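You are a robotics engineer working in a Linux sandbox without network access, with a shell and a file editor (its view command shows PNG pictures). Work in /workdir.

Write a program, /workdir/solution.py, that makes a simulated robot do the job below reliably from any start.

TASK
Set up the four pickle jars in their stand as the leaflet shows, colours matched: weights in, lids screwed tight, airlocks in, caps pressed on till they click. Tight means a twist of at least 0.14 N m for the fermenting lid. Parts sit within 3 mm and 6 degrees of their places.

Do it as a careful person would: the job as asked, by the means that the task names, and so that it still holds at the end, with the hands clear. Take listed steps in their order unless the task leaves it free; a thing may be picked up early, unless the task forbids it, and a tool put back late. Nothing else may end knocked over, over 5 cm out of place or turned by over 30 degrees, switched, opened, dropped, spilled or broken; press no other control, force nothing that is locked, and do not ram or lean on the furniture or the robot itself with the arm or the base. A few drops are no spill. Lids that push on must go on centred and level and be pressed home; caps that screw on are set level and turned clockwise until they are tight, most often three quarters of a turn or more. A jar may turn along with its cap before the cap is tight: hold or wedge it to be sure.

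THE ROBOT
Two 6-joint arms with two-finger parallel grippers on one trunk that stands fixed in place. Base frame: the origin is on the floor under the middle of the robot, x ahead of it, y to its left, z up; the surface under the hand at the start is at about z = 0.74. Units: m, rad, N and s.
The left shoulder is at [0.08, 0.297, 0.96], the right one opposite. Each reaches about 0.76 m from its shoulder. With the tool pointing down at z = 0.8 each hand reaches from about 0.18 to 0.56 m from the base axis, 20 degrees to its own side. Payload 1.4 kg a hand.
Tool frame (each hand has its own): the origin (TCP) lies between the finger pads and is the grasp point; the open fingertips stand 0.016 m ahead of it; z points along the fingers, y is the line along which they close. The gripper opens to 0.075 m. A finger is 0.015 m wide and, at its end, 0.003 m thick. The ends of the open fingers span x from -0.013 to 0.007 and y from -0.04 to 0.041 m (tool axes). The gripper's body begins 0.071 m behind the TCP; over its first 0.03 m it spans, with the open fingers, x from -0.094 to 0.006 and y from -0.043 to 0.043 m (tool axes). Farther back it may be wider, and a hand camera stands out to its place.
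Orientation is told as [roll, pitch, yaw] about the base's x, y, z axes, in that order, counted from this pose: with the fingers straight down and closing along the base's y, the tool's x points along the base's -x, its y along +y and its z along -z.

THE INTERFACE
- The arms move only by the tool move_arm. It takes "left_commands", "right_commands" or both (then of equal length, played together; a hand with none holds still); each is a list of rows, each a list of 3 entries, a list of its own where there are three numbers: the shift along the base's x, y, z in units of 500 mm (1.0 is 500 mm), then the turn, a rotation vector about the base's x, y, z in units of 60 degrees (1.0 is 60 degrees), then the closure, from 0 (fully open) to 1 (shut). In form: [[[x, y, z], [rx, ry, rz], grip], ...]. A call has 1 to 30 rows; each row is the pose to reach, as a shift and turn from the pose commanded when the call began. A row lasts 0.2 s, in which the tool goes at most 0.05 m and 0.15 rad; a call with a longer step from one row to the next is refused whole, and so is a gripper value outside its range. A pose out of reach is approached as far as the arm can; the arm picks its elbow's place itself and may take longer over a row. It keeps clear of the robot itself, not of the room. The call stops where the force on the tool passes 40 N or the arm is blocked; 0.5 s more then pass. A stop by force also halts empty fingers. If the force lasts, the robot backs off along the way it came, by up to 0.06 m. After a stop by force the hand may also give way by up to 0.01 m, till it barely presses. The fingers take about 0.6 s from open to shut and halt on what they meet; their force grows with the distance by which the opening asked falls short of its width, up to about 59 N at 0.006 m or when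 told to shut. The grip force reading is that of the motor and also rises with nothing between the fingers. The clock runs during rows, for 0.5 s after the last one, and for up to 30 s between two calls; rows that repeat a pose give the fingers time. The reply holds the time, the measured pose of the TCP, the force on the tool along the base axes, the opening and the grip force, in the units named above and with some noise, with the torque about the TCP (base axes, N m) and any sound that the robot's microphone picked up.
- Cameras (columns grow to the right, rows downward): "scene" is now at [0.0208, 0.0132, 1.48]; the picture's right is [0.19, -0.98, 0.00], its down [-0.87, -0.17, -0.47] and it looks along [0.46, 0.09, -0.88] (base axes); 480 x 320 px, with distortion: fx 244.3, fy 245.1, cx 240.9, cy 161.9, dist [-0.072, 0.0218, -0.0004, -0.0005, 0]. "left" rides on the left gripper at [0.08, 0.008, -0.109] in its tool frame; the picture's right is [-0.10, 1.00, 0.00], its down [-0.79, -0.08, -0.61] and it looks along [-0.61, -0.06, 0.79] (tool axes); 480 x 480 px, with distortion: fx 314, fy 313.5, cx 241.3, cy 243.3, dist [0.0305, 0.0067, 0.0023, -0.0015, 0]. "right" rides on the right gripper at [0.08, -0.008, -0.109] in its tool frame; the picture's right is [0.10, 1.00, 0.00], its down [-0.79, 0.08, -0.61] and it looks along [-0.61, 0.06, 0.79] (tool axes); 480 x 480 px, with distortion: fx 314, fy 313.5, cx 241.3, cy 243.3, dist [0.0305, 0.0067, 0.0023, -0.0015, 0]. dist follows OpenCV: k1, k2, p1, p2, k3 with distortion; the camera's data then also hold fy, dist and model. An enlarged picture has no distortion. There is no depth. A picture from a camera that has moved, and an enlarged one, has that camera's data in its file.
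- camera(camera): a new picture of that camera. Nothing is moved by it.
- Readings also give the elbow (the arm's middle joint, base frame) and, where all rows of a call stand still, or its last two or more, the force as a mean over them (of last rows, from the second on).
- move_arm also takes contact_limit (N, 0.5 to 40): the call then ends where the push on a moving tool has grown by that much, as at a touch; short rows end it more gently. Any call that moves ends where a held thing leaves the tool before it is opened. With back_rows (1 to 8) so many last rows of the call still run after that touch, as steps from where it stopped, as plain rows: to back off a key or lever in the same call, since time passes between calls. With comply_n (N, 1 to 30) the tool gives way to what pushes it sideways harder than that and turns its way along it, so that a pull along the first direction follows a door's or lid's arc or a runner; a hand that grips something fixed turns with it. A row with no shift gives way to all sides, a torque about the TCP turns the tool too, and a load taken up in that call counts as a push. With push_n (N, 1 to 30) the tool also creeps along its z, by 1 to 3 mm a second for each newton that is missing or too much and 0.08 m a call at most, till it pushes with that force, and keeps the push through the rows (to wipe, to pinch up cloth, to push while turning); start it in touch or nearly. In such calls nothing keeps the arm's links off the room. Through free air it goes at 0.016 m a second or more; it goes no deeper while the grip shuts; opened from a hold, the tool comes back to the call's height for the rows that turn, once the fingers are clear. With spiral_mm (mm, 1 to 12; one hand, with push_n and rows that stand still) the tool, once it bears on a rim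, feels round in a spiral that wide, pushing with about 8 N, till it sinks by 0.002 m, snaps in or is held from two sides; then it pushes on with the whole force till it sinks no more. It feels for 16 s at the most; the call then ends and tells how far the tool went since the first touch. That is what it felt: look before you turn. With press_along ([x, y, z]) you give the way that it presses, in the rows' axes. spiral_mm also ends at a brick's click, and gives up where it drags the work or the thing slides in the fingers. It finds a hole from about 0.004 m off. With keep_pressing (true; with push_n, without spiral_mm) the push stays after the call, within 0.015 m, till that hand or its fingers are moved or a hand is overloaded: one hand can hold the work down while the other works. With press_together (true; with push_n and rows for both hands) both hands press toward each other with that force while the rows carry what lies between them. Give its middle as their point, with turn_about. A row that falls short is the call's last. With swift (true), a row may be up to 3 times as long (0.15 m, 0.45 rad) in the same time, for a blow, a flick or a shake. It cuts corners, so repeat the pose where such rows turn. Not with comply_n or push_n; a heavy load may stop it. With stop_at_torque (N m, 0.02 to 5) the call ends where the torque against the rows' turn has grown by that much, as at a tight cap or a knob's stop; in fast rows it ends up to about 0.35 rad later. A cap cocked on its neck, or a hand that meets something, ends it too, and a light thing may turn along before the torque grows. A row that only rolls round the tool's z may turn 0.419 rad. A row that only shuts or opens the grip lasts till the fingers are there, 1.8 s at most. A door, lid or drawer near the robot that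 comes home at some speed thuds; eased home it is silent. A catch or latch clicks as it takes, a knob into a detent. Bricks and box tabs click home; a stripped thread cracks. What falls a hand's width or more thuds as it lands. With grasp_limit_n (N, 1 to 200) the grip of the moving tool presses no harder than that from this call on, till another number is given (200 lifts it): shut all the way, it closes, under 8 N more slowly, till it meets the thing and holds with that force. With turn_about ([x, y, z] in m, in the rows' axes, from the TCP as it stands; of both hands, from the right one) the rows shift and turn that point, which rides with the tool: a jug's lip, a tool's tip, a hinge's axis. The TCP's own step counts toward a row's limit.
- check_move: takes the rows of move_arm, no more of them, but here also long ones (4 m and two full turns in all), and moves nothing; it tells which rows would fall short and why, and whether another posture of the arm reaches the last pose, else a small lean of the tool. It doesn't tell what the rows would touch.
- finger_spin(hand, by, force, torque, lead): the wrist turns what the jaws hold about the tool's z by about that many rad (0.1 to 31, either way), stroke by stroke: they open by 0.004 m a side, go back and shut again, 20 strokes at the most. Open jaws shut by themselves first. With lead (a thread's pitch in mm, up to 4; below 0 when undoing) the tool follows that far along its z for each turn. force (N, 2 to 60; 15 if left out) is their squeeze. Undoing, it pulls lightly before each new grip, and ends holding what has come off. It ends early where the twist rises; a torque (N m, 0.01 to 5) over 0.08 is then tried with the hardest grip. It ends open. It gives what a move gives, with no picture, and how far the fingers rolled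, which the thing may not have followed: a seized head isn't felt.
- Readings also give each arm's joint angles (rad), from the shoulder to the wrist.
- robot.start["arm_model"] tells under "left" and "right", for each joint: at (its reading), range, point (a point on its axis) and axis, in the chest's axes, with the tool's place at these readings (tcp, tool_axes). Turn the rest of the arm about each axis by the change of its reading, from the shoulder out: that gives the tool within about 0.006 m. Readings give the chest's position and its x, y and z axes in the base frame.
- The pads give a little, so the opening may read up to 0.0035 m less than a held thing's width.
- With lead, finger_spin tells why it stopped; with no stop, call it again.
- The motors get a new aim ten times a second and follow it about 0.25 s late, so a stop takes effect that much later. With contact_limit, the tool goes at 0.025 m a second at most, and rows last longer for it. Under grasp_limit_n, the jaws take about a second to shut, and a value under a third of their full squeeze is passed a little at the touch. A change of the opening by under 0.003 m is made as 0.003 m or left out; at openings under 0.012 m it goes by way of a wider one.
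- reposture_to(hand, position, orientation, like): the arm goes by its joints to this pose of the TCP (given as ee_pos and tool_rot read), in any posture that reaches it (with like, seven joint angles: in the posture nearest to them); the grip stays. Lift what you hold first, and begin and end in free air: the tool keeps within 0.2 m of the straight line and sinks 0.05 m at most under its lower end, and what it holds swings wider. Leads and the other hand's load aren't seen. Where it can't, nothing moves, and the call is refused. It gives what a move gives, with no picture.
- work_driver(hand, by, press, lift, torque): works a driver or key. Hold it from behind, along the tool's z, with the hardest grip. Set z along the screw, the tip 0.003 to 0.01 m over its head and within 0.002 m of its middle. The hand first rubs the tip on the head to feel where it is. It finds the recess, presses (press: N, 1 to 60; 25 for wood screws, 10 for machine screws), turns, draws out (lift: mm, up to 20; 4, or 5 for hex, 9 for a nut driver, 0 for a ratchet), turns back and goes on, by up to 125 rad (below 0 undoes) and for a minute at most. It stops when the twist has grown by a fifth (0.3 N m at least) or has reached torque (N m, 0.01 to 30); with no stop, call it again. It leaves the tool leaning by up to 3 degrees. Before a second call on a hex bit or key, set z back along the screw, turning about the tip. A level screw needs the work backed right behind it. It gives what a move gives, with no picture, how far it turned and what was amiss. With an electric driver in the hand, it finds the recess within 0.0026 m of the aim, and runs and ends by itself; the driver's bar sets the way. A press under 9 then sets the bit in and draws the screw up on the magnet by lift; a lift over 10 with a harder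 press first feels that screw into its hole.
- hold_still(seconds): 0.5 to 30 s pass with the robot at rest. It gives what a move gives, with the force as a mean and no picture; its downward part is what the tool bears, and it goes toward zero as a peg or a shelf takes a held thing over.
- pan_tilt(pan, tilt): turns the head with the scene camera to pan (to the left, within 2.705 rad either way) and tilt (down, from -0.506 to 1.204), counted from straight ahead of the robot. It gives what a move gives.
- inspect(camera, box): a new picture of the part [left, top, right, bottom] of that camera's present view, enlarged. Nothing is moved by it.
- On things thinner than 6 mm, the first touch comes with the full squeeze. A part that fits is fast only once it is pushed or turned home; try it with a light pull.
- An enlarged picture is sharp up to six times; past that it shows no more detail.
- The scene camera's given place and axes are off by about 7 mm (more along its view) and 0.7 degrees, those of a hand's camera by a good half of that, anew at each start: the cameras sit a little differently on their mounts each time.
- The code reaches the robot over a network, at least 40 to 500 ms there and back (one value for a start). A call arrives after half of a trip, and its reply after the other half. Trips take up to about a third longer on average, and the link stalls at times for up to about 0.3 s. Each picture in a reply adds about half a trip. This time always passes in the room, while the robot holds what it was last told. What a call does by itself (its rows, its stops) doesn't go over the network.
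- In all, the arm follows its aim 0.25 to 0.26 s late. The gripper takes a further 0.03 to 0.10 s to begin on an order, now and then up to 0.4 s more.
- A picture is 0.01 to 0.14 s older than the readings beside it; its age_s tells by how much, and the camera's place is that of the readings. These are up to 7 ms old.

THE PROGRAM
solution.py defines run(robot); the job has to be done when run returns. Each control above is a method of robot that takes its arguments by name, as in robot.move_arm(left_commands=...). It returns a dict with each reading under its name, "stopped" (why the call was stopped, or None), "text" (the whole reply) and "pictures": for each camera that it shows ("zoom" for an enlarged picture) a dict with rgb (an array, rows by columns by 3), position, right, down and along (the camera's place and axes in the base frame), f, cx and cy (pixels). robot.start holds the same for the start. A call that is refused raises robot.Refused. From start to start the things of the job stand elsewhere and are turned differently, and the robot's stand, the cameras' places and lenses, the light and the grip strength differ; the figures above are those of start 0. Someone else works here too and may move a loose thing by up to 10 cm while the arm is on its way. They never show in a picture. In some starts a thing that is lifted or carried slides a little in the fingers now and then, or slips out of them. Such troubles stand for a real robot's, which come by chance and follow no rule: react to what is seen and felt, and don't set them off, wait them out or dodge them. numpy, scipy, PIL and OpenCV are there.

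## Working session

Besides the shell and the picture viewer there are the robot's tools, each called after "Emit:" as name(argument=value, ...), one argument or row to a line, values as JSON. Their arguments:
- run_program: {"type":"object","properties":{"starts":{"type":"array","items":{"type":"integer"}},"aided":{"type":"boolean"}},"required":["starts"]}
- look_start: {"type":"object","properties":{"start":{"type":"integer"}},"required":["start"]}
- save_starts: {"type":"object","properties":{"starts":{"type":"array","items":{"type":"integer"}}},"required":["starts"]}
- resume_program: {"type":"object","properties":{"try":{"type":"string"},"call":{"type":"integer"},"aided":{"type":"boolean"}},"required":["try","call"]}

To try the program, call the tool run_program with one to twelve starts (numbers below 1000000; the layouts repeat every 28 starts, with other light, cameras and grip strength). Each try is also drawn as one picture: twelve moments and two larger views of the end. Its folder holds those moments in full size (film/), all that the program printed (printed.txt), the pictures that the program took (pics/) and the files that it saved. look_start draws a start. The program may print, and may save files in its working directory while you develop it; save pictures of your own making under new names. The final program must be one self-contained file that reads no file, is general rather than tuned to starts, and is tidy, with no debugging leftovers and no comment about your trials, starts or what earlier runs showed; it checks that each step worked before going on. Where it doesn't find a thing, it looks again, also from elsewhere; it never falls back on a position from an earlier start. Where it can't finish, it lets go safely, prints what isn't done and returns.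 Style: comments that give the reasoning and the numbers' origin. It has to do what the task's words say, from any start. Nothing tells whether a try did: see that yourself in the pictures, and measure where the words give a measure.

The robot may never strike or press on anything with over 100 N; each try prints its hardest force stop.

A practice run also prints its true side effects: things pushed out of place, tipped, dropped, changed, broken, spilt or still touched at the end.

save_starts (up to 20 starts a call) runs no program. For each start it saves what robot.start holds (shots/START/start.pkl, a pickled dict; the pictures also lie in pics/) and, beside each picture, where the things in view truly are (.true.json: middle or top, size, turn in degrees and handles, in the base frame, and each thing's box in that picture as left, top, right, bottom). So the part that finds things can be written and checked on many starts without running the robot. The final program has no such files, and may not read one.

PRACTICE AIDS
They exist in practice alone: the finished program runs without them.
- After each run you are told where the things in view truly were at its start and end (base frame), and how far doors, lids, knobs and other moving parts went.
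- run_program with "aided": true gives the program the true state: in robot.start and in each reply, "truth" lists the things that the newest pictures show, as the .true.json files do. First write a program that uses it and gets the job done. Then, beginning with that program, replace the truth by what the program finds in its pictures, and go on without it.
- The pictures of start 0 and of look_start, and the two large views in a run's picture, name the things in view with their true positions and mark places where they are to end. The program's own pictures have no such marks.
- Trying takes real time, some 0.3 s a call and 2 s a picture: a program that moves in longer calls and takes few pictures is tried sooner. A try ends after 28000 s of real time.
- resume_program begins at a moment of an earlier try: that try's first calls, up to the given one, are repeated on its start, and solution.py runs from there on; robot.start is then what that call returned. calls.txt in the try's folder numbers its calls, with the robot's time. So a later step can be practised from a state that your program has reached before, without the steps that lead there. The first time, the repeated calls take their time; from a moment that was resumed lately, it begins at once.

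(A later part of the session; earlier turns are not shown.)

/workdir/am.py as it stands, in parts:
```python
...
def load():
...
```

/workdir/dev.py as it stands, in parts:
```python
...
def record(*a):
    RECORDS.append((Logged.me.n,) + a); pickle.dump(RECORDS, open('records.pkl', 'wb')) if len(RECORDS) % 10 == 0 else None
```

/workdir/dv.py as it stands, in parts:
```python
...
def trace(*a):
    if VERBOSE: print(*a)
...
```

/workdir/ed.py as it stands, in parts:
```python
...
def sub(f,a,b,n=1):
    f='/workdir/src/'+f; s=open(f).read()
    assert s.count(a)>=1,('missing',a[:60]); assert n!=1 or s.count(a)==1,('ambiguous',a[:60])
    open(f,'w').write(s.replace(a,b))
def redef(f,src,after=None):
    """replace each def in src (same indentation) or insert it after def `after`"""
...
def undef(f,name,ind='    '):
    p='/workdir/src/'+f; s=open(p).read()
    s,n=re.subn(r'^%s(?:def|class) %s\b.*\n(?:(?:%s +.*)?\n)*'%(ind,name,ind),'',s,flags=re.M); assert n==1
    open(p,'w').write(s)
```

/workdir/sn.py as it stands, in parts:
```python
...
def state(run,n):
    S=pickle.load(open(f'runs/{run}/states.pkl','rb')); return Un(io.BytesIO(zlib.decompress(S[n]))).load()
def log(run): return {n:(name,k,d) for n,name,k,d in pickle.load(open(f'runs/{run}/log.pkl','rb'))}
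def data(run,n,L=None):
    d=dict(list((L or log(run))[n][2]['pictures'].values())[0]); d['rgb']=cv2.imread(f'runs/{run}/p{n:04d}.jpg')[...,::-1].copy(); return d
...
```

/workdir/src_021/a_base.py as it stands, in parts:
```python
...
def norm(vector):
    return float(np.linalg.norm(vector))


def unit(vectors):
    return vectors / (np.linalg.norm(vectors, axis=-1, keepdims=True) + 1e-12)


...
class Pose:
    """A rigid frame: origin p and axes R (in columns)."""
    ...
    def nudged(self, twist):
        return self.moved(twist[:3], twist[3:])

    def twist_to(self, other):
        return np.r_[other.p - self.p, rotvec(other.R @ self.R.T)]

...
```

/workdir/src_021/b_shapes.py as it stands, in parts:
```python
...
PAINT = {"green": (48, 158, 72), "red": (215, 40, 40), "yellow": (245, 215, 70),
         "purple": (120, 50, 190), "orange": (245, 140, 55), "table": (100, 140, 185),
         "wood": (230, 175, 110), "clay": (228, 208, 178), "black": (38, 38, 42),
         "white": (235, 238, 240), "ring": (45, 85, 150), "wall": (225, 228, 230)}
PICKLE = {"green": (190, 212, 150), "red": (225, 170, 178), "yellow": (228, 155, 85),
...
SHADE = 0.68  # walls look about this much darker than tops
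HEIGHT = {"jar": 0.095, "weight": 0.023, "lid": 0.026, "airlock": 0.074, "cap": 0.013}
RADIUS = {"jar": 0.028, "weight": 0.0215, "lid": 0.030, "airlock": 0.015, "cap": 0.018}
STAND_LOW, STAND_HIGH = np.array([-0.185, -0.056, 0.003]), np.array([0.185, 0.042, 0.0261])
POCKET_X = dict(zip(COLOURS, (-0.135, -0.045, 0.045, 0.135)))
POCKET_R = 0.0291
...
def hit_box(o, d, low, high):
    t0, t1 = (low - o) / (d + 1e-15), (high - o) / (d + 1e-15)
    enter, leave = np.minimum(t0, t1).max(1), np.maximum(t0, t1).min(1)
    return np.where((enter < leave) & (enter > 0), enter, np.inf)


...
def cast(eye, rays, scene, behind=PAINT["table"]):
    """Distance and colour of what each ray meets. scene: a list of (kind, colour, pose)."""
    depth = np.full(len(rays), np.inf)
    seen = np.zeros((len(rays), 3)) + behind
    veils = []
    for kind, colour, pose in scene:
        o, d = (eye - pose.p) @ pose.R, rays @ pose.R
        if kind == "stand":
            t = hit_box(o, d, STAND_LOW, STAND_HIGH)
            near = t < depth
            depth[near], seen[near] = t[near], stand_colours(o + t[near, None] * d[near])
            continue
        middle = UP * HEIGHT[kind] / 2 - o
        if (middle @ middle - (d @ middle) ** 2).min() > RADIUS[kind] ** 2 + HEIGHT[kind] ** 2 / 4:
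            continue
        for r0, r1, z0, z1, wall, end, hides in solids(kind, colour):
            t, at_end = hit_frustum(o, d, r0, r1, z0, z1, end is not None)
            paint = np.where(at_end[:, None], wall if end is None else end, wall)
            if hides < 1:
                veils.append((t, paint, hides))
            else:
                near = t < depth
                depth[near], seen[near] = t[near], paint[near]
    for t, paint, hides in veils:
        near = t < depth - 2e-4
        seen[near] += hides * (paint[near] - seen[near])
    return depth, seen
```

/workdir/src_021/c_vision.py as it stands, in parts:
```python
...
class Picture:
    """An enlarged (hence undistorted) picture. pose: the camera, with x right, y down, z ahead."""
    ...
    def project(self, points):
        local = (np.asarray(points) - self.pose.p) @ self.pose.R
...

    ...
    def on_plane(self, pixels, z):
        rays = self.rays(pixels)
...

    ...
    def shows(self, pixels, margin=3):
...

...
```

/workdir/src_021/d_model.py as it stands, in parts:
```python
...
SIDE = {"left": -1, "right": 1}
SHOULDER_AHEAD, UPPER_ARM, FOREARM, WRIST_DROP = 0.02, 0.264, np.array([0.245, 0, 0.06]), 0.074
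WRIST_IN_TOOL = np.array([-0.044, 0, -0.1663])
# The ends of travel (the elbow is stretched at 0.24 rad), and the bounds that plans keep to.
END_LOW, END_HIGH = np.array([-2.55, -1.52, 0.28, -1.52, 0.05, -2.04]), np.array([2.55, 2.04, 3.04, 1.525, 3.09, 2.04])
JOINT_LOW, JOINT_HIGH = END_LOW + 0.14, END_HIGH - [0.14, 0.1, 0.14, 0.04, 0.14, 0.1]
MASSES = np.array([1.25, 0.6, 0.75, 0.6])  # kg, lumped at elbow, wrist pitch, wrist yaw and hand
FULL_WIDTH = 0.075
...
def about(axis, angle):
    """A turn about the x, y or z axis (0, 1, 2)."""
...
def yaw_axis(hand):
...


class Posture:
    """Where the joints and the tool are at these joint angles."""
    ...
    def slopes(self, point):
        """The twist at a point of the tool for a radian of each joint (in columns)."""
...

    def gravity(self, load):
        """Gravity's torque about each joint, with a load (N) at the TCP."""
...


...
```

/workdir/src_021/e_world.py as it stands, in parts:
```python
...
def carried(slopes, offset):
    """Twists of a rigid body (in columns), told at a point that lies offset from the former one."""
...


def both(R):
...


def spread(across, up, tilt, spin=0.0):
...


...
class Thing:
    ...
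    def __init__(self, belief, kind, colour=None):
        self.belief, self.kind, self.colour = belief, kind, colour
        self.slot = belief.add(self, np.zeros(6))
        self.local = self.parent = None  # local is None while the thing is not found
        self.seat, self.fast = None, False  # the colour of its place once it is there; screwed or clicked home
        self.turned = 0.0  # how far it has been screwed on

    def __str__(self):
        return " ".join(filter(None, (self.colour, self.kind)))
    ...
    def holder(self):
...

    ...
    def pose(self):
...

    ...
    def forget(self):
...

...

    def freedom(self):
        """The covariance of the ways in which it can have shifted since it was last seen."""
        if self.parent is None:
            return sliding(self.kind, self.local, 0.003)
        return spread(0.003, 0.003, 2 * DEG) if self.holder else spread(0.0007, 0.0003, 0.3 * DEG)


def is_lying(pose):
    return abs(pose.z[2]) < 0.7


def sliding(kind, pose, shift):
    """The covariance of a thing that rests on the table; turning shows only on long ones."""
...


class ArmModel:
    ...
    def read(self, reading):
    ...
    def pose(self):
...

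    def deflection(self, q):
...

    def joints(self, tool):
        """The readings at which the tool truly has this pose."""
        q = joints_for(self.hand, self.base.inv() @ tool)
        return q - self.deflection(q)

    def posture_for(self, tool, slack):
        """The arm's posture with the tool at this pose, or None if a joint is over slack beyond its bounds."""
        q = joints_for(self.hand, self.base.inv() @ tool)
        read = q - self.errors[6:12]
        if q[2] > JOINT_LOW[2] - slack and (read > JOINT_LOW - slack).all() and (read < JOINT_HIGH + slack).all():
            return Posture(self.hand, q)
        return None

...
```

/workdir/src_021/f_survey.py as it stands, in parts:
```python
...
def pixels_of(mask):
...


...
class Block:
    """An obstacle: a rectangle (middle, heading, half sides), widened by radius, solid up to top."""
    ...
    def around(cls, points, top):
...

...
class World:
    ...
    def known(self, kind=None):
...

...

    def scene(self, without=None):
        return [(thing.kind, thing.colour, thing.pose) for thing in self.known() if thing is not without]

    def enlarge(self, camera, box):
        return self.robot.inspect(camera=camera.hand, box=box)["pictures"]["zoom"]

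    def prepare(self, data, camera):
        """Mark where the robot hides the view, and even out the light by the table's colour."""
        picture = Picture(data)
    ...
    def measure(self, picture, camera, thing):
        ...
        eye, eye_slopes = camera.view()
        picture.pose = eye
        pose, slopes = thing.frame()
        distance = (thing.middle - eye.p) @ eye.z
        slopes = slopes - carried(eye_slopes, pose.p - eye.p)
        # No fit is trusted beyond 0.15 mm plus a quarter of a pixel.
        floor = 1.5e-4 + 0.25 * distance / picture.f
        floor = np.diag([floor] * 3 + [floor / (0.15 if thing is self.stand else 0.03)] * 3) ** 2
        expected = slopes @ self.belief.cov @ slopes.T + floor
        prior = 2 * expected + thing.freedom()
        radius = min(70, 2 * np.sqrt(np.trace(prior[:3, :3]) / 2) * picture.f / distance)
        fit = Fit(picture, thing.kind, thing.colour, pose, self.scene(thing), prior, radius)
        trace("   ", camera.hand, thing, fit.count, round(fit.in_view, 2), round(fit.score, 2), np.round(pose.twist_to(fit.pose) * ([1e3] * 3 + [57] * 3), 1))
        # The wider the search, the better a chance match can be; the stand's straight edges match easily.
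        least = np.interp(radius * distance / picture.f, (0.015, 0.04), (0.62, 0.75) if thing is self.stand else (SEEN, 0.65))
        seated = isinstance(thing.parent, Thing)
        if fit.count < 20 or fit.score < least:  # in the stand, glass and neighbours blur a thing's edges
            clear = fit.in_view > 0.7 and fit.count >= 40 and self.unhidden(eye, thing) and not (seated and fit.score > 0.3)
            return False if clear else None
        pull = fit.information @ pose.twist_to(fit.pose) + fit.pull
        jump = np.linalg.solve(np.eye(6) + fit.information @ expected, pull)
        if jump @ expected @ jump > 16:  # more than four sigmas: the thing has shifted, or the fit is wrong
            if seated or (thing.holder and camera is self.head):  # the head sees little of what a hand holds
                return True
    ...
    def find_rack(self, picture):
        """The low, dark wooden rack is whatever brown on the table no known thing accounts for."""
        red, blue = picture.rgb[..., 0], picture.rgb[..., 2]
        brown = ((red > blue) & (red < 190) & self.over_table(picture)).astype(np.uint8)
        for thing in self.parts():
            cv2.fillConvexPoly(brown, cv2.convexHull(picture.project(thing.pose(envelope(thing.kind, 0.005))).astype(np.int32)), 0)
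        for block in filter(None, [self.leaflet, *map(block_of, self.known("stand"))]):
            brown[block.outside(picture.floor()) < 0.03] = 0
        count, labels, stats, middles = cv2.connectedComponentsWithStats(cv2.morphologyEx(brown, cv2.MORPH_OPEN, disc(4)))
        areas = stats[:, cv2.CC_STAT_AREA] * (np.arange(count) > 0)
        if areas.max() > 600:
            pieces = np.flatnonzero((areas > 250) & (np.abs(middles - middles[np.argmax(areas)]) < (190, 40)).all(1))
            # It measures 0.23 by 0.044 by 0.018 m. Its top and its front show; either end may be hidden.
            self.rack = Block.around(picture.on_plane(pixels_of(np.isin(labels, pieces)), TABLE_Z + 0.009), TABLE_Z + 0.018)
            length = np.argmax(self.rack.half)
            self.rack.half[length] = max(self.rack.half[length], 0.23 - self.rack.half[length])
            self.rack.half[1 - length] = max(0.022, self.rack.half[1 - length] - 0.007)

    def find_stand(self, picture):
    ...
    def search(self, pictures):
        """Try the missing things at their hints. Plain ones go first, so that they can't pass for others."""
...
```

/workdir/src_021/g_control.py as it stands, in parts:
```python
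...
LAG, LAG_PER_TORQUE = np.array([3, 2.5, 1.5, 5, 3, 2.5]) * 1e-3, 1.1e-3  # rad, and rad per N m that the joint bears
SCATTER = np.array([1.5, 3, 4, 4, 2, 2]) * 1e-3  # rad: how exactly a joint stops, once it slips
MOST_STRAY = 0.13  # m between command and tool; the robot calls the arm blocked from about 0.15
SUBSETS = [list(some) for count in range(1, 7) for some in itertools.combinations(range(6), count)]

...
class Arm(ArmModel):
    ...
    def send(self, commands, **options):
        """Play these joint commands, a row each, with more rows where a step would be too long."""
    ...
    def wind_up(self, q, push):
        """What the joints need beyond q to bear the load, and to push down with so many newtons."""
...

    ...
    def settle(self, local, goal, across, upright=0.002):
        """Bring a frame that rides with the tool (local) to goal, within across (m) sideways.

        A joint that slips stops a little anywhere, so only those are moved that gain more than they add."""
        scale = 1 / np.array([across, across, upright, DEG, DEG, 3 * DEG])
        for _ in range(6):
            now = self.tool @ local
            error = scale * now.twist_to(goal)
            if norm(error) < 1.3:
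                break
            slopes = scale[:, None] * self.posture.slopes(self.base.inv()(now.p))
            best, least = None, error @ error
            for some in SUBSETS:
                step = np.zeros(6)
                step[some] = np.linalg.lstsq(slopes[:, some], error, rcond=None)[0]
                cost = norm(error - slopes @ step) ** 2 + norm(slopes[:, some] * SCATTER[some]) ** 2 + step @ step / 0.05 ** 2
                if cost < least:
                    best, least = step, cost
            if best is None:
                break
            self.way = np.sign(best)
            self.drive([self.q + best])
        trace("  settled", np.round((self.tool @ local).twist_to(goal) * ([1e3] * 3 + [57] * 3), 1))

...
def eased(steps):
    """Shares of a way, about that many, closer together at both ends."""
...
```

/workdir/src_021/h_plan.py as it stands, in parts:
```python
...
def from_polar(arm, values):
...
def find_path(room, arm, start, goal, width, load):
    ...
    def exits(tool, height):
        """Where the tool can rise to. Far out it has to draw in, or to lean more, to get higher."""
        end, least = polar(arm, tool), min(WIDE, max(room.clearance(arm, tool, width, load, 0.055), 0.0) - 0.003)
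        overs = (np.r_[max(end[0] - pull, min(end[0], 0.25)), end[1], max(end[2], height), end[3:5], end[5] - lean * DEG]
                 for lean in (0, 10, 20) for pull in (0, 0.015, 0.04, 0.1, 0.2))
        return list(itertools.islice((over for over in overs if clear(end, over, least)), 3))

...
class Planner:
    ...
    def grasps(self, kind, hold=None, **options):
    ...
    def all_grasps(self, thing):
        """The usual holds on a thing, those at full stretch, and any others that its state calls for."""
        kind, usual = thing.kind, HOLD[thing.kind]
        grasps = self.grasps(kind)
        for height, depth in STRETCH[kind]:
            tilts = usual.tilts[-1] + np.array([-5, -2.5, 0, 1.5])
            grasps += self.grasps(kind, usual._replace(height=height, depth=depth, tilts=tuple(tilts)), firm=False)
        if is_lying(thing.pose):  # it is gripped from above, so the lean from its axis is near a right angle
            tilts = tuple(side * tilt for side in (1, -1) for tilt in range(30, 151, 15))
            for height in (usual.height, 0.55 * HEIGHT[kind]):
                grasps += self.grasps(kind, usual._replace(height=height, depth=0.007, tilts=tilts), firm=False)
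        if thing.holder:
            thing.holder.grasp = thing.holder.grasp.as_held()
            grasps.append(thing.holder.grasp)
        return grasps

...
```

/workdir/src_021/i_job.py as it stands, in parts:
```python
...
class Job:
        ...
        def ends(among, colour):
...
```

```bash
cd /workdir && cat dev.py; cat ev.py; cat tr.sh; cat fk.py | head -80
```

```text
# ---- development harness ----
import pickle, io, base64, zlib, time, traceback
np.set_printoptions(precision=4, suppress=True, linewidth=220)
TRACE = []
class Logged:
    def __init__(s, robot, n=0):
        s.r, s.n, s.log, s.start, s.Refused = robot, n, [], robot.start, robot.Refused
        Logged.me = s; s.keep('start', {}, robot.start)
    def keep(s, name, k, r):
        d = {a: b for a, b in r.items() if a != 'pictures'}
        d['pictures'] = {c: {a: b for a, b in p.items() if a != 'rgb'} for c, p in r.get('pictures', {}).items()}
        if name in ('camera', 'inspect'):
            cv2.imwrite('p%04d.jpg' % s.n, list(r['pictures'].values())[0]['rgb'][..., ::-1], [1, 95])
        s.log.append((s.n, name, k, d))
    def __getattr__(s, name):
        def call(**k):
            r = getattr(s.r, name)(**k); s.n += 1; s.keep(name, k, r); return r
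        return call
def trace(*a):
    TRACE.append('%d ' % Logged.me.n + ' '.join(str(x) for x in a))
class Pk(pickle.Pickler):
    def persistent_id(s, o):
        if isinstance(o, Logged): return 'ROBOT'
        if isinstance(o, type) and globals().get(o.__name__) is o and o.__module__ == Pose.__module__: return o.__name__
class Un(pickle.Unpickler):
    def persistent_load(s, i): return Logged.me if i == 'ROBOT' else globals()[i]
STATES = {}
def snapshot(job):
    b = io.BytesIO(); cov = job.world.belief.cov; Pk(b).dump(job); STATES[Logged.me.n] = zlib.compress(b.getvalue()); trace('SNAP')
def restore(text): return Un(io.BytesIO(zlib.decompress(base64.b64decode(text)))).load()
def harness(robot, main, n=0):
    r = Logged(robot, n)
    try: main(r)
    except Exception: trace(traceback.format_exc()); print(traceback.format_exc()[-600:])
    finally:
        pickle.dump(r.log, open('log.pkl', 'wb')); pickle.dump(STATES, open('states.pkl', 'wb')); open('trace.txt', 'w').write('\n'.join(TRACE) + '\n')
KIND = {'stand': 'stand', 'jar': 'jar', 'weight': 'weight', 'airlock': 'airlock', 'lid': 'lid', 'cap': 'cap'}
def check(things):
    """aided only: estimate minus truth (mm), with the stand's own error for reference"""
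    T = next((d['truth'] for _, _, _, d in Logged.me.log[::-1] if d.get('truth')), None)
    if not T: return
    out = []
    for t in things:
        c = [x for x in T if t.kind == x['name'].split()[-1]]
        if not c: continue
        m = t.pose((0, -0.007, 0.0135)) if t.kind == 'stand' else t.middle
        x = min(c, key=lambda x: norm(np.array(x['centre']) - m))
        if norm(np.array(x['centre']) - m) < 0.03: out.append(f"{t} {np.round((m - x['centre']) * 1e3, 1)} z {x['centre'][2]} tilt {x['tilt']}/{np.degrees(np.arccos(min(1, t.pose.z[2]))):.1f}")
    trace('  TRUTH', '; '.join(out))
RECORDS = []
def record(*a):
    RECORDS.append((Logged.me.n,) + a); pickle.dump(RECORDS, open('records.pkl', 'wb')) if len(RECORDS) % 10 == 0 else None
"""ev.py RUNPREFIX: one summary per start"""
import sys,glob,re,pickle,numpy as np
for d in sorted((p for a in sys.argv[1:] for p in glob.glob(f'runs/{a}*')),key=lambda p:(p[5:8],int(p.split('start')[1]))):
    try: T=open(d+'/trace.txt').read().split('\n')
    except Exception: print(d,'no trace'); continue
    L=pickle.load(open(d+'/log.pkl','rb')); last={}
    W=[]
    for n,name,k,r in L:
        t=r.get('truth') or []
        js=[x for x in t if x['name'].endswith('jar') and x['centre'][2]>0.795]
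        for w in t:
            if w['name'].endswith('weight') and abs(w['centre'][2]-0.832)<0.003:
                for j in js:
                    o=np.hypot(*(np.array(w['centre'])-j['centre'])[:2])
                    if o<0.01: last[j['name']]=round(o*1e3,1)
    turns=[l.split() for l in T if 'REP turn' in l]; ends=[]
    for i,t in enumerate(turns):
        if i+1==len(turns) or int(turns[i+1][3])<int(t[3]): ends.append(f'{t[3]}/{float(t[4]):.0f}/{t[5]}')
    clicks=[l.split()[3][:2] for l in T if 'REP click' in l and l.rstrip().endswith('snap')]
    downs=len([l for l in T if 'REP down' in l]); carr=len([l for l in T if re.search(r'PLAN .* (True|False)$',l)])
    pr=[l for l in open(d+'/printed.txt').read().split('\n') if l.strip()]
    print(d[5:],len(L),'calls; carries',carr,'downs',downs,'w',list(map(float,last.values())),'lids',' '.join(ends),'caps',clicks,'|',pr[-1][:60] if pr else '')
    seen={}
    for l in T:
        if 'MISHAP' in l or 'Error' in l or (re.search('LOST|missing',l) and not l.endswith('[]') and '-v' in sys.argv):
            n,_,m=l.partition(' '); m=re.sub(r'array|; the commanded.*| +(?= )|MISHAP |the |stopped: stopped in row \d+ \(\w+ hand\)|\(the readings.*| at \d+ N','',m)[:110]
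            seen.setdefault(m,[]).append(n)
    for m,ns in seen.items(): print('    ',m,','.join(ns[:4]),f'x{len(ns)}' if len(ns)>4 else '')
#!/bin/bash
# tr.sh run from to [pattern]: trace lines of these calls
awk -v a=$2 -v b=$3 '$1+0>=a && $1+0<=b' runs/$1/trace.txt | grep -v " cand " | grep -- "${4:-.}" | tr -s ' ' | cut -c1-${W:-170}
"""kinematic fake: tests planning/logic, no vision. fk.py N (saved layout) or RUN (state after begin)"""
from sn import *
import glob
class Fake:
    Refused=RuntimeError
    def __init__(s,start):
        s.start=start; s.r={k:v for k,v in s.start.items() if k!='pictures'}; s.calls=0; s.rows=0; s.goal=None; s.w=0
    def move_arm(s,**k):
        s.calls+=1
        for h in SIDE:
            rows=k.get(h+'_commands')
            if not rows: continue
            h0=h
            s.rows+=len(rows); a=s.job.world.arms[h]; last=np.zeros(6)
            for r in rows:
                t=np.r_[np.array(r[0])*0.5,np.array(r[1])*60*DEG]
                assert norm((t-last)[:3])<0.05 and norm(rotvec(rot(t[3:])@rot(last[3:]).T))<0.15,(t,last); last=t
            q=s.goal if s.goal is not None else a.q; s.goal=None
            p=Posture(h,q).tool
            s.r[h+'_ee_pos']=p.p; s.r[h+'_tool_rot']=Rotation.from_matrix(p.R@TOOL_DOWN).as_euler('xyz')
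            s.r[h+'_width']=s.w if rows[-1][2]==1 else 0.075*(1-rows[-1][2]); s.r[h+'_ft_torque']=[0,0,0.3*(s.job.doubted is not None and s.job.doubted.turned>5.5)]
        return dict(s.r,stopped=None,text='',heard='snap' if s.job.world.arms[h0].push>12 else '')
_drive=Arm.drive
def drive(self,path,*a,**k):
    self.world.robot.goal=path[-1]; _drive(self,path,*a,**k)
Arm.drive=drive
def layout(n):
    T=[]
    for f in glob.glob(f'shots/{n}/pics/*.true.json'):
        for t in json.load(open(f))['things']:
            if not any(u['centre']==t['centre'] for u in T): T.append(t)
    return T
def make(n):
    if n.isdigit():
        R=Fake(pickle.load(open(f'shots/{n}/start.pkl','rb'))); j=Job(R); W=j.world; R.job=j
        j.park(W.arms.values())
        for k,c,p in truth_scene(layout(n)):
            t=next(t for t in W.things if t.kind==k and t.local is None and (c is None or t.colour==c)); t.put(p,np.zeros((6,6)))
    else:
        run,_,k=n.partition('@'); k=int(k or min(pickle.load(open(f'runs/{run}/states.pkl','rb')))); j=state(run,k); L=log(run)
        R=Fake(next(L[i][2] for i in range(k,0,-1) if 'left_ee_pos' in L[i][2])); j.robot=j.world.robot=R; R.job=j
    for a in j.world.arms.values(): a.slant=0.0
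    for t in j.world.things: t.turned=getattr(t,"turned",0.0)
    if j.world.rack and j.world.rack.top>0.765: j.world.rack.top=0.758; k=np.argmin(j.world.rack.half); j.world.rack.half[k]=0.022; j.world.rack.middle[0]+=0.004
    j.look=lambda arm,things,*a,**k:{t:True for t in things}
    _take=j.take
    def take(thing,g): R.w=HOLD[thing.kind].width; return _take(thing,g)
    j.take=take
    return R,j
def trial(n):
    R,j=make(n); t0=time.time(); out=[]
    _app=j.approach; _sd=j.set_down
    def app(t,g,tool): out.append(f"{'s' if t.seat else t.kind[0]}{g.arm.hand[0].upper()}{g.tilt/DEG:.0f}"); return _app(t,g,tool)
    def sd(t,l): out[-1]+="*"; return _sd(t,l)
    _rk=j.rake
    def rk(t,l): _rk(t,l); out[-1]+=f"~{norm(l.put.p-l.pick.p):.2f}"
    j.rake=rk
    j.approach=app; j.set_down=sd
    for kind in SEAT:
        try:
            for _ in range(20):
                if j.open_places(kind): j.step(kind); j.planner.tried.clear()
        except Mishap as e:
            left=[t.pose.p[:2].round(3) for t in j.world.known(kind) if not t.seat]
            if left: out.append(f'!! {e} {left}')
    return f"{n} {' '.join(out)} | {R.calls} {R.rows} {round(time.time()-t0)}s"
if __name__=='__main__':
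    from multiprocessing import Pool
    for line in Pool(min(8,len(sys.argv)-1)).imap(trial,sys.argv[1:]): print(line)
```

```bash
cd /workdir && for k in cap airlock; do echo $k; for d in runs/021_*; do grep "REP sunk $k" $d/trace.txt | sed 's/.*\[//; s/\]//' | awk '{printf "%s ", $3}'; echo -n "| "; done; echo; done; cat sn.py; cat why.py; python3 - <<'E'
import cv2,numpy as np,glob
im=cv2.imread('start0/pics/000_scene.png'); print(im.shape)
E
```

```text
cap
0.6 0.3 0.9 11.6 10.3 9.8 10.6 11.1 10.7 9.8 9.6 8.4 8.2 7.6 7.3 7. 6.8 6.7 6.8 6.1 | 0.2 0.9 8.1 6.4 9.8 3.6 -0.5 | -1.3 1. 0.7 | -0.4 -0.8 0.2 6.3 8.2 4.6 | -0.3 -1.8 0.6 0.3 | | -1.2 -0.1 -0.3 1.5 | -0. 0.4 7. -0.2 0.9 | 0.4 0.5 1. 1.6 | 0.8 1.4 1.4 1.7 | 0.2 1. 1. 0.5 | 0.5 0.3 2. 0.3 | 
airlock
-1.4 -0.8 -0.9 -1.2 | 0.3 -0. 0. | -0.5 -1. -0.9 | -0.4 -0.7 -1.2 -0.8 | 0.3 -0.9 -0.7 11.4 11.3 11.2 11. -0.6 | | 0.3 -0.5 11.1 -0.8 10.3 9.4 9.7 -2.9 | 0.5 11. -0.4 -0.9 0.1 | -1.3 -0.7 -1.4 -1.4 | 0.3 -0.8 10.2 -1.6 -1.2 | 0. -1.2 -0.4 -6.3 9.7 -1.8 | 10.5 9.5 10.3 -1.5 -1. 9.3 -2.3 -1.6 | 
"""offline access to a run's snapshots, pictures and log"""
from dv import *
import dv,io,zlib
dv.record=dv.check=dv.snapshot=lambda *a:None
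class Un(pickle.Unpickler):
    def persistent_load(s,i): return None if i=='ROBOT' else getattr(dv,i)
def state(run,n):
    S=pickle.load(open(f'runs/{run}/states.pkl','rb')); return Un(io.BytesIO(zlib.decompress(S[n]))).load()
def log(run): return {n:(name,k,d) for n,name,k,d in pickle.load(open(f'runs/{run}/log.pkl','rb'))}
def data(run,n,L=None):
    d=dict(list((L or log(run))[n][2]['pictures'].values())[0]); d['rgb']=cv2.imread(f'runs/{run}/p{n:04d}.jpg')[...,::-1].copy(); return d
class End(Exception): pass
class Replay:
    """serves a run's logged replies in order; the calls must come in the same order"""
    Refused=RuntimeError
    def __init__(s,run,n=0,last=10**9):
        s.run,s.L,s.n,s.last=run,log(run),n,last
        if n==0:
            s.start=s.L[0][2]
            for c,p in s.start['pictures'].items(): p['rgb']=np.zeros((320 if c=='scene' else 480,480,3),np.uint8)
        Replay.me=s
    def __getattr__(s,name):
        def call(**k):
            s.n+=1
            if s.n not in s.L or s.n>s.last: raise End()
            nm,kk,d=s.L[s.n]; assert nm==name,(s.n,nm,name)
            if name in('inspect','camera'): return dict(d,pictures={list(d['pictures'])[0]:data(s.run,s.n,s.L)})
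            return d
        return call
def truth(L):
    T=[]
    for n in sorted(L):
        for t in L[n][2].get('truth') or []:
            if not any(norm(np.array(u['centre'])-t['centre'])<0.02 for u in T): T.append(t)
    return T
def errors(W,T):
    E=[];P=[]
    for t in W.known():
        m=t.pose((0,-0.007,0.0135)) if t.kind=='stand' else t.middle
        x=min(T,key=lambda x:norm(np.array(x['centre'])-m))
        if norm(np.array(x['centre'])-m)<0.03: E.append((m-x['centre'])[:2]); P.append(m[:2]-[0.5,0])
    E,P=np.array(E),np.array(P)
    A=np.vstack([np.c_[np.ones(len(P)),0*P[:,0],-P[:,1],P[:,0]],np.c_[0*P[:,0],np.ones(len(P)),P[:,0],P[:,1]]]); b=np.r_[E[:,0],E[:,1]]
    x=np.linalg.lstsq(A,b,rcond=None)[0]; r=b-A@x
    return f'shift {x[:2]*1e3} rot {x[2]*57:.2f} scale {x[3]*100:.2f}% rms {r.std()*1e3:.2f} max {abs(r).max()*1e3:.1f}'
"""why.py RUN SNAP kind : for each loose thing, best clearance by grasp"""
from sn import *
j=state(sys.argv[1],int(sys.argv[2])); W=j.world
for h,a in W.arms.items(): print(h,'base',(a.base(yaw_axis(h))-yaw_axis(h)).round(4),'errs',(a.errors[3:12]/DEG).round(1))
print('rack',W.rack and (W.rack.middle.round(3),W.rack.half.round(3),round(W.rack.heading/DEG)),'stand',W.stand.pose.p.round(3))
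for t in W.known(sys.argv[3]):
    if t.seat: continue
    print(t,t.pose.p.round(3),t.pose.z.round(2),{h:round(norm((t.pose.p-a.base(yaw_axis(h)))[:2]),3) for h,a in W.arms.items()})
    room=Room(W,[t])
    for g in j.planner.grasps(t.kind,is_lying(t.pose)):
        off=t.pose.p-yaw_axis(g.arm.hand); away=np.arctan2(off[1],off[0]); out=[]
        for turn in ([0] if is_lying(t.pose) else HEADINGS):
            tool=g.tool(t.pose,np.pi*(g.tilt<0) if is_lying(t.pose) else away+turn)
            c=room.clearance(g.arm,tool,g.hold.opening,slack=0.13)
            if c>-1: out.append((round(turn/DEG),round(c*1e3),round(g.arm.posture_for(tool,0.13).q[2],2),round(room.clearance(g.arm,tool.moved(UP*g.rise(t.pose)),g.hold.opening)*1e3),g.arm.posture_for(tool,0.0) is not None))
        if out: print('  ',g,g.firm,out[:5])
(320, 480, 3)
```

```bash
cd /workdir && python3 - <<'E'
from sn import *
import glob
for run in ['021_start139','021_start114','021_start126','021_start135']:
    k=min(pickle.load(open(f'runs/{run}/states.pkl','rb'))); j=state(run,k); W=j.world; L=log(run)
    r=W.rack; print(run,r.middle,r.half,r.heading)
    # colour of the rack's top in head tiles
    for n in range(1,16):
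        if L[n][1]=='inspect':
            p=W.prepare(data(run,n) if data.__code__.co_argcount==2 else data(run,L,n),W.head)
            k_=np.argmax(r.half); R=about(2,r.heading)
            pts=np.array([np.r_[r.middle,0.758]+R[:,k_]*a+R[:,1-k_]*b for a in np.linspace(-.1,.1,21) for b in (-.014,.014)])
            px=p.project(pts); px=px[p.shows(px)].astype(int)
            if len(px)>20: print(n,np.median(p.rgb[px[:,1],px[:,0]],axis=0))
E
```

```text
021_start139 [0.6175 0.2336] [0.1181 0.022 ] 1.5696955091583122
021_start114 [0.576  0.2845] [0.1181 0.022 ] 1.5694691404656556
021_start126 [0.6275 0.2678] [0.022  0.1222] 0.0016007785376451178
021_start135 [0.6163 0.3064] [0.0223 0.1173] 0.035420562646704276
```

```bash
cd /workdir && python3 - <<'E'
from sn import *
for run in ['021_start139','021_start114','021_start126','021_start135']:
    k=min(pickle.load(open(f'runs/{run}/states.pkl','rb'))); j=state(run,k); W=j.world; L=log(run)
    r=W.rack; out=[]
    for n in range(1,k):
        if L[n][1]=='inspect' and L[n][1]and L[n][1]=='inspect':
            d=data(run,n,L); p=Picture(d); 
            k_=np.argmax(r.half); R=about(2,r.heading)
            if L[n][2-1]['camera']!='scene': continue
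            p=W.prepare(d,W.head); p.hidden[:]=0
            pts=np.array([np.r_[r.middle,0.758]+R[:,k_]*a+R[:,1-k_]*b for a in np.linspace(-.1,.1,21) for b in (-.012,.012)])
            px=p.project(pts); px=px[p.shows(px)].astype(int)
            if len(px)>12: out.append(np.median(p.rgb[px[:,1],px[:,0]],axis=0))
    print(run,out)
E
```

```text
021_start139 []
021_start114 []
021_start126 []
021_start135 []
```

```bash
cd /workdir && python3 - <<'E'
from sn import *
for run in ['021_start139','021_start114','021_start126','021_start135']:
    k=min(pickle.load(open(f'runs/{run}/states.pkl','rb'))); j=state(run,k); W=j.world; L=log(run)
    r=W.rack; out=[]
    for n in range(1,k):
        if L[n][0]=='inspect' and L[n][1]['camera']=='scene':
            d=data(run,n,L)
            k_=np.argmax(r.half); R=about(2,r.heading)
            p=W.prepare(d,W.head); p.hidden[:]=0
            pts=np.array([np.r_[r.middle,0.758]+R[:,k_]*a+R[:,1-k_]*b for a in np.linspace(-.1,.1,21) for b in (-.012,.012)])
            px=p.project(pts); px=px[p.shows(px)].astype(int)
            if len(px)>12: out.append(np.median(p.rgb[px[:,1],px[:,0]],axis=0))
    print(run,out)
E
```

```text
021_start139 [array([107.,  76.,  36.]), array([156., 104.,  50.])]
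021_start114 [array([163., 124.,  60.])]
021_start126 [array([156., 114.,  60.])]
021_start135 [array([132. ,  91. ,  40.5]), array([160.5, 112. ,  54. ])]
```

```bash
cd /workdir && cat > /tmp/a.py <<'E'
from ed import *
# --- shapes: the rack
sub('b_shapes.py','"white": (235, 238, 240),','"rack": (158, 112, 56), "white": (235, 238, 240),\n        ')
sub('b_shapes.py','POCKET_X = dict','RACK_LOW, RACK_HIGH = np.array([-0.115, -0.022, 0.0]), np.array([0.115, 0.022, 0.018])\nPOCKET_X = dict')
sub('b_shapes.py','''        middle = UP * HEIGHT[kind] / 2 - o
''','''        if kind == "rack":
            t = hit_box(o, d, RACK_LOW, RACK_HIGH)
            near = t < depth
            on_top = o[2] + t[near, None] * d[near, 2:] > RACK_HIGH[2] - 1e-6
            depth[near], seen[near] = t[near], np.where(on_top, 1, SHADE) * PAINT["rack"]
            continue
        middle = UP * HEIGHT[kind] / 2 - o
''')
redef('f_survey.py','''
    def scene(self, without=None):
        scene = [(thing.kind, thing.colour, thing.pose) for thing in self.known() if thing is not without]
        if self.rack:
            heading = self.rack.heading + np.argmax(self.rack.half) * np.pi / 2
            scene.append(("rack", None, Pose(np.r_[self.rack.middle, TABLE_Z], about(2, heading))))
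        return scene
''')
sub('f_survey.py','''            # It measures 0.23 by 0.044 by 0.018 m. Its top and its front show; either end may be hidden.
            self.rack = Block.around(picture.on_plane(pixels_of(np.isin(labels, pieces)), TABLE_Z + 0.009), TABLE_Z + 0.018)
            length = np.argmax(self.rack.half)
            self.rack.half[length] = max(self.rack.half[length], 0.23 - self.rack.half[length])
            self.rack.half[1 - length] = max(0.022, self.rack.half[1 - length] - 0.007)
''','''            # Its top and its front show; either end may be hidden.
            points = picture.on_plane(pixels_of(np.isin(labels, pieces)), TABLE_Z + RACK_HIGH[2] / 2)
            self.rack = Block.around(points, TABLE_Z + RACK_HIGH[2])
            half, length = self.rack.half, np.argmax(self.rack.half)
            half[length] = max(half[length], 2 * RACK_HIGH[0] - half[length])
            half[1 - length] = max(RACK_HIGH[1], half[1 - length] - 0.007)
''')
# --- measuring
sub('f_survey.py','''        expected = slopes @ self.belief.cov @ slopes.T + floor
        prior = 2 * expected + thing.freedom()
        radius = min(70, 2 * np.sqrt(np.trace(prior[:3, :3]) / 2) * picture.f / distance)
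        fit = Fit(picture, thing.kind, thing.colour, pose, self.scene(thing), prior, radius)
''','''        expected = slopes @ self.belief.cov @ slopes.T + floor
        radius = min(70, 2 * np.sqrt(np.trace((2 * expected + thing.freedom())[:3, :3]) / 2) * picture.f / distance)
        # Distance shows only in a thing's size: to a pixel, or to five where fingers hide its sides.
        depth = (5 if thing.holder else 1) * distance ** 2 / (picture.f * 2 * RADIUS.get(thing.kind, STAND_HIGH[0]))
        ray = np.r_[depth * unit(thing.middle - eye.p), 0, 0, 0]
        floor, expected = floor + np.outer(ray, ray), expected + np.outer(ray, ray)
        fit = Fit(picture, thing.kind, thing.colour, pose, self.scene(thing), 2 * expected + thing.freedom(), radius)
''')
redef('f_survey.py','''
    def search_again(self, pictures, seated):
        """Search for what is missing. These things are only given up as seated if they show elsewhere."""
        self.search(pictures)
        states = {thing: (thing.local, thing.parent, thing.seat, thing.fast) for thing in seated if thing.seat}
        for thing in states:
            thing.forget()
        if states:
            self.search(pictures)
        for thing, state in states.items():
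            if thing.local is None and (state[1].seat or state[1] is self.stand):
                thing.local, thing.parent, thing.seat, thing.fast = state
''',after='search')
sub('e_world.py','''        self.turned = 0.0  # how far it has been screwed on
''','''        self.turned = 0.0  # how far it has been screwed on
        self.misses = 0  # how often in a row a hand's camera has not found it
''')
redef('e_world.py','''
    def freedom(self):
        """The covariance of the ways in which it can have shifted since it was last seen."""
        if self.parent is None:
            return sliding(self.kind, self.local, 0.003)
        if not self.holder:
            return spread(0.0007, 0.0003, 0.3 * DEG)
        # Between the pads it can slide down, and pivot about the line from pad to pad, but hardly move otherwise.
        tool = self.holder.tool
        pivot = carried(np.r_[0, 0, 0, 3 * DEG * tool.R[:, 1]][:, None], self.pose.p - tool(self.holder.grasp.point))
        return spread(0, 0.003, 0) + pivot @ pivot.T + in_frame(tool, [0.0007, 0.0002, 0.0007, DEG, 0, DEG])
''')
redef('e_world.py','''
def in_frame(pose, sigmas):
    """The covariance of a twist that has these spreads along the axes of pose."""
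    return both(pose.R) @ np.diag(np.square(sigmas)) @ both(pose.R).T
''',after='spread')
redef('e_world.py','''
    def joints(self, tool):
        """The readings at which the tool truly has this pose, or comes nearest to it."""
        q = joints_for(self.hand, self.base.inv() @ tool, STRAIGHTEST)
        return q - self.deflection(q)

    def attainable(self, tool):
        return self.base @ Posture(self.hand, joints_for(self.hand, self.base.inv() @ tool, STRAIGHTEST)).tool

    def is_stretched(self, tool):
        return joints_for(self.hand, self.base.inv() @ tool)[2] < STRETCHED
''')
# --- geometry
sub('d_model.py','''# The ends of travel (the elbow is stretched at 0.24 rad), and the bounds that plans keep to.
END_LOW, END_HIGH = np.array([-2.55, -1.52, 0.28, -1.52, 0.05, -2.04]), np.array([2.55, 2.04, 3.04, 1.525, 3.09, 2.04])
JOINT_LOW, JOINT_HIGH = END_LOW + 0.14, END_HIGH - [0.14, 0.1, 0.14, 0.04, 0.14, 0.1]
''','''# The ends of travel, and the bounds that plans keep to.
END_LOW, END_HIGH = np.array([-2.55, -1.52, 0.34, -1.52, 0.05, -2.04]), np.array([2.55, 2.04, 3.04, 1.525, 3.09, 2.04])
JOINT_LOW, JOINT_HIGH = END_LOW + [0.14, 0.14, 0.08, 0.14, 0.14, 0.14], END_HIGH - [0.14, 0.1, 0.14, 0.04, 0.14, 0.1]
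# The elbow is straight at 0.24 rad. Near that it has to turn far for a short step of the tool.
STRAIGHTEST, STRETCHED = 0.38, 0.6
''')
redef('d_model.py','''
def joints_for(hand, tool, least_elbow=0.0):
    """The joint angles, elbow up, that give this pose. One that is too far away is drawn inward."""
    s = SIDE[hand]
    wrist = tool(WRIST_IN_TOOL) - yaw_axis(hand)
    yaw = np.arctan2(wrist[1], wrist[0])
    R = about(2, -yaw) @ tool.R
    sway, pitch = np.arcsin(np.clip(R[1, 2], -1, 1)), np.arctan2(-R[0, 2], -R[2, 2])
    out = np.hypot(*wrist[:2]) - SHOULDER_AHEAD + WRIST_DROP * np.sin(pitch)
    up = wrist[2] + WRIST_DROP * np.cos(pitch)
    fore, straight = norm(FOREARM), np.arctan2(FOREARM[2], FOREARM[0])
    squares, product = UPPER_ARM ** 2 + fore ** 2, 2 * UPPER_ARM * fore
    out = min(out, np.sqrt(max(squares + product * np.cos(max(least_elbow - straight, 0)) - up ** 2, 0)))
    bend = np.arccos(np.clip((out ** 2 + up ** 2 - squares) / product, -1, 1))
    shoulder = np.arctan2(out, up) - np.arctan2(fore * np.sin(bend), UPPER_ARM + fore * np.cos(bend))
    elbow = bend + straight
    rest = about(0, -sway) @ about(1, -pitch) @ R @ TOOL_DOWN
    return np.array([s * yaw, shoulder, elbow, pitch + np.pi - shoulder - elbow, np.pi / 2 - s * sway,
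                     -s * np.arctan2(rest[1, 0], rest[0, 0])])
''')
# --- control
sub('g_control.py','''MOST_STRAY = 0.13  # m between command and tool; the robot calls the arm blocked from about 0.15
''','''# How far (m) the command may lie off the tool when a call ends; beyond, the robot calls the arm blocked.
STILL_STRAY, TURNING_STRAY = 0.08, 0.13
''')
undef('g_control.py','paced')
redef('g_control.py','''
    def most_push(self, stray):
        """The push at which the command lies so far off the tool."""
        off = Posture(self.hand, self.q + self.wind_up(self.q, 20.0)).tool.p - Posture(self.hand, self.q).tool.p
        return 20.0 * stray / norm(off)

    def pushes(self, force, stray, rows=0):
        """A push for each row: by 3 N a row to force, held for a moment, then eased to what may last."""
        change = 3.0 * np.arange(1, 1 + max(rows, int(abs(force - self.push) / 3) + 1 + 2 * (force > 0)))
        easing = np.arange(force - 3, self.most_push(stray) - 3, -3.0)
        return np.r_[self.push + np.clip(force - self.push, -change, change), easing]

    def paced(self, rows, most):
        """Rows are put in between where shoulder or elbow would turn by over most (rad), since they lag unevenly.
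        An elbow that is straightened fast sets the whole arm swinging, so that is done slowly."""
        rows = np.vstack([np.r_[self.q, self.push], rows])
        stretching, paced = rows[:, 2].min() < STRETCHED, []
        for a, b in zip(rows, rows[1:]):
            elbow = 0.035 if stretching and min(a[2], b[2]) < 1.0 else most
            paced += list(np.linspace(a, b, 2 + int(max(abs(b[1] - a[1]) / most, abs(b[2] - a[2]) / elbow)))[1:])
        return paced

    def drive(self, path, push=0.0, free=True, most=0.15):
        """Go through these joint readings. In free air, where the arm ends tells its friction."""
        commands, last = [], self.q
        for row in self.paced(np.c_[path, np.broadcast_to(push, len(path))], most):
            q, self.push = row[:6], row[6]
            self.way = np.clip(self.way + (q - last) / 0.002, -1, 1)
            lag = LAG + LAG_PER_TORQUE * np.abs(Posture(self.hand, q).gravity(self.load))
            commands.append(np.clip(q + self.way * self.friction * lag + self.wind_up(q, self.push), END_LOW, END_HIGH))
            last = q
        record("from", self.hand, self.q, np.array(path), np.array(commands), self.load, push, free)
        self.send(commands + commands[-1:])
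        self.slant *= self.push > 0
        record("to", self.hand, self.q, self.force, self.torque, self.way.copy())
        if free:
            short = np.clip((last - self.q) * np.trunc(self.way) / lag, -1, 1)
            self.friction = np.clip(self.friction + 0.1 * short, 0.5, 2.0)
        trace("  drive", self.hand, len(commands), "short", np.round((last - self.q) * 1e3), "xyz", np.round((Posture(self.hand, last).tool.p - Posture(self.hand, self.q).tool.p) * 1e3, 1), "F", self.force, self.torque, "w", self.width, self.sounds)

    def follow(self, tools, **options):
        self.drive([self.joints(tool) for tool in tools], **options)

    def glide(self, goal, pace=0.012, **options):
        """A short, straight move of the tool, slower at both ends."""
        twist = self.tool.twist_to(goal)
        parts = eased(max(norm(twist[:3]) / pace, norm(twist[3:]) / 0.08))
        self.follow([self.tool.nudged(twist * part) for part in parts], most=5 * pace, **options)

    def press(self, force):
        """Push straight down from where the tool is with so many newtons."""
        self.way[:] = 0
        pushes = self.pushes(force, STILL_STRAY)
        self.drive([self.q] * len(pushes), push=pushes, free=False)

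    def sink(self, force, most):
        """Push down until the tool goes no deeper, or by most (m); going down uses the wind-up, so it is renewed."""
        floor = self.tool.p[2] - most
        for _ in range(5):
            height = self.tool.p[2]
            self.press(force)
            if height - self.tool.p[2] < 0.001 or self.tool.p[2] < floor:
                break

    def rest(self, seconds):
        self.world.read(self.world.robot.hold_still(seconds=seconds))
''',after='wind_up')
sub('g_control.py','''        scale = 1 / np.array([across, across, upright, DEG, DEG, 3 * DEG])
''','''        goal = self.attainable(goal @ local.inv()) @ local
        scale = 1 / np.array([across, across, upright, DEG, DEG, 3 * DEG])
''')
# --- planning
sub('h_plan.py','''        overs = (np.r_[max(end[0] - pull, min(end[0], 0.25)), end[1], max(end[2], height), end[3:5], end[5] - lean * DEG]
                 for lean in (0, 10, 20) for pull in (0, 0.015, 0.04, 0.1, 0.2))
''','''        overs = [np.r_[max(end[0] - pull, min(end[0], 0.25)), end[1], max(end[2], height), end[3:5], end[5] - lean * DEG]
                 for lean in (0, 10, 20) for pull in (0, 0.015, 0.04, 0.1, 0.2)]
        overs.sort(key=lambda over: arm.is_stretched(from_polar(arm, over)))
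''')
sub('h_plan.py','''        if is_lying(thing.pose):  # it is gripped from above''','''        grasps += self.grasps(kind, usual._replace(tilts=(0, -10, -20)), firm=False)  # for things close to the robot
        if is_lying(thing.pose):  # it is gripped from above''')
E
python3 - < /tmp/a.py; sed -n 8,14p src/b_shapes.py
```

```text
PAINT = {"green": (48, 158, 72), "red": (215, 40, 40), "yellow": (245, 215, 70),
         "purple": (120, 50, 190), "orange": (245, 140, 55), "table": (100, 140, 185),
         "wood": (230, 175, 110), "clay": (228, 208, 178), "black": (38, 38, 42),
         "rack": (158, 112, 56), "white": (235, 238, 240),
         "ring": (45, 85, 150), "wall": (225, 228, 230)}
PICKLE = {"green": (190, 212, 150), "red": (225, 170, 178), "yellow": (228, 155, 85),
          "purple": (130, 58, 105)}
```

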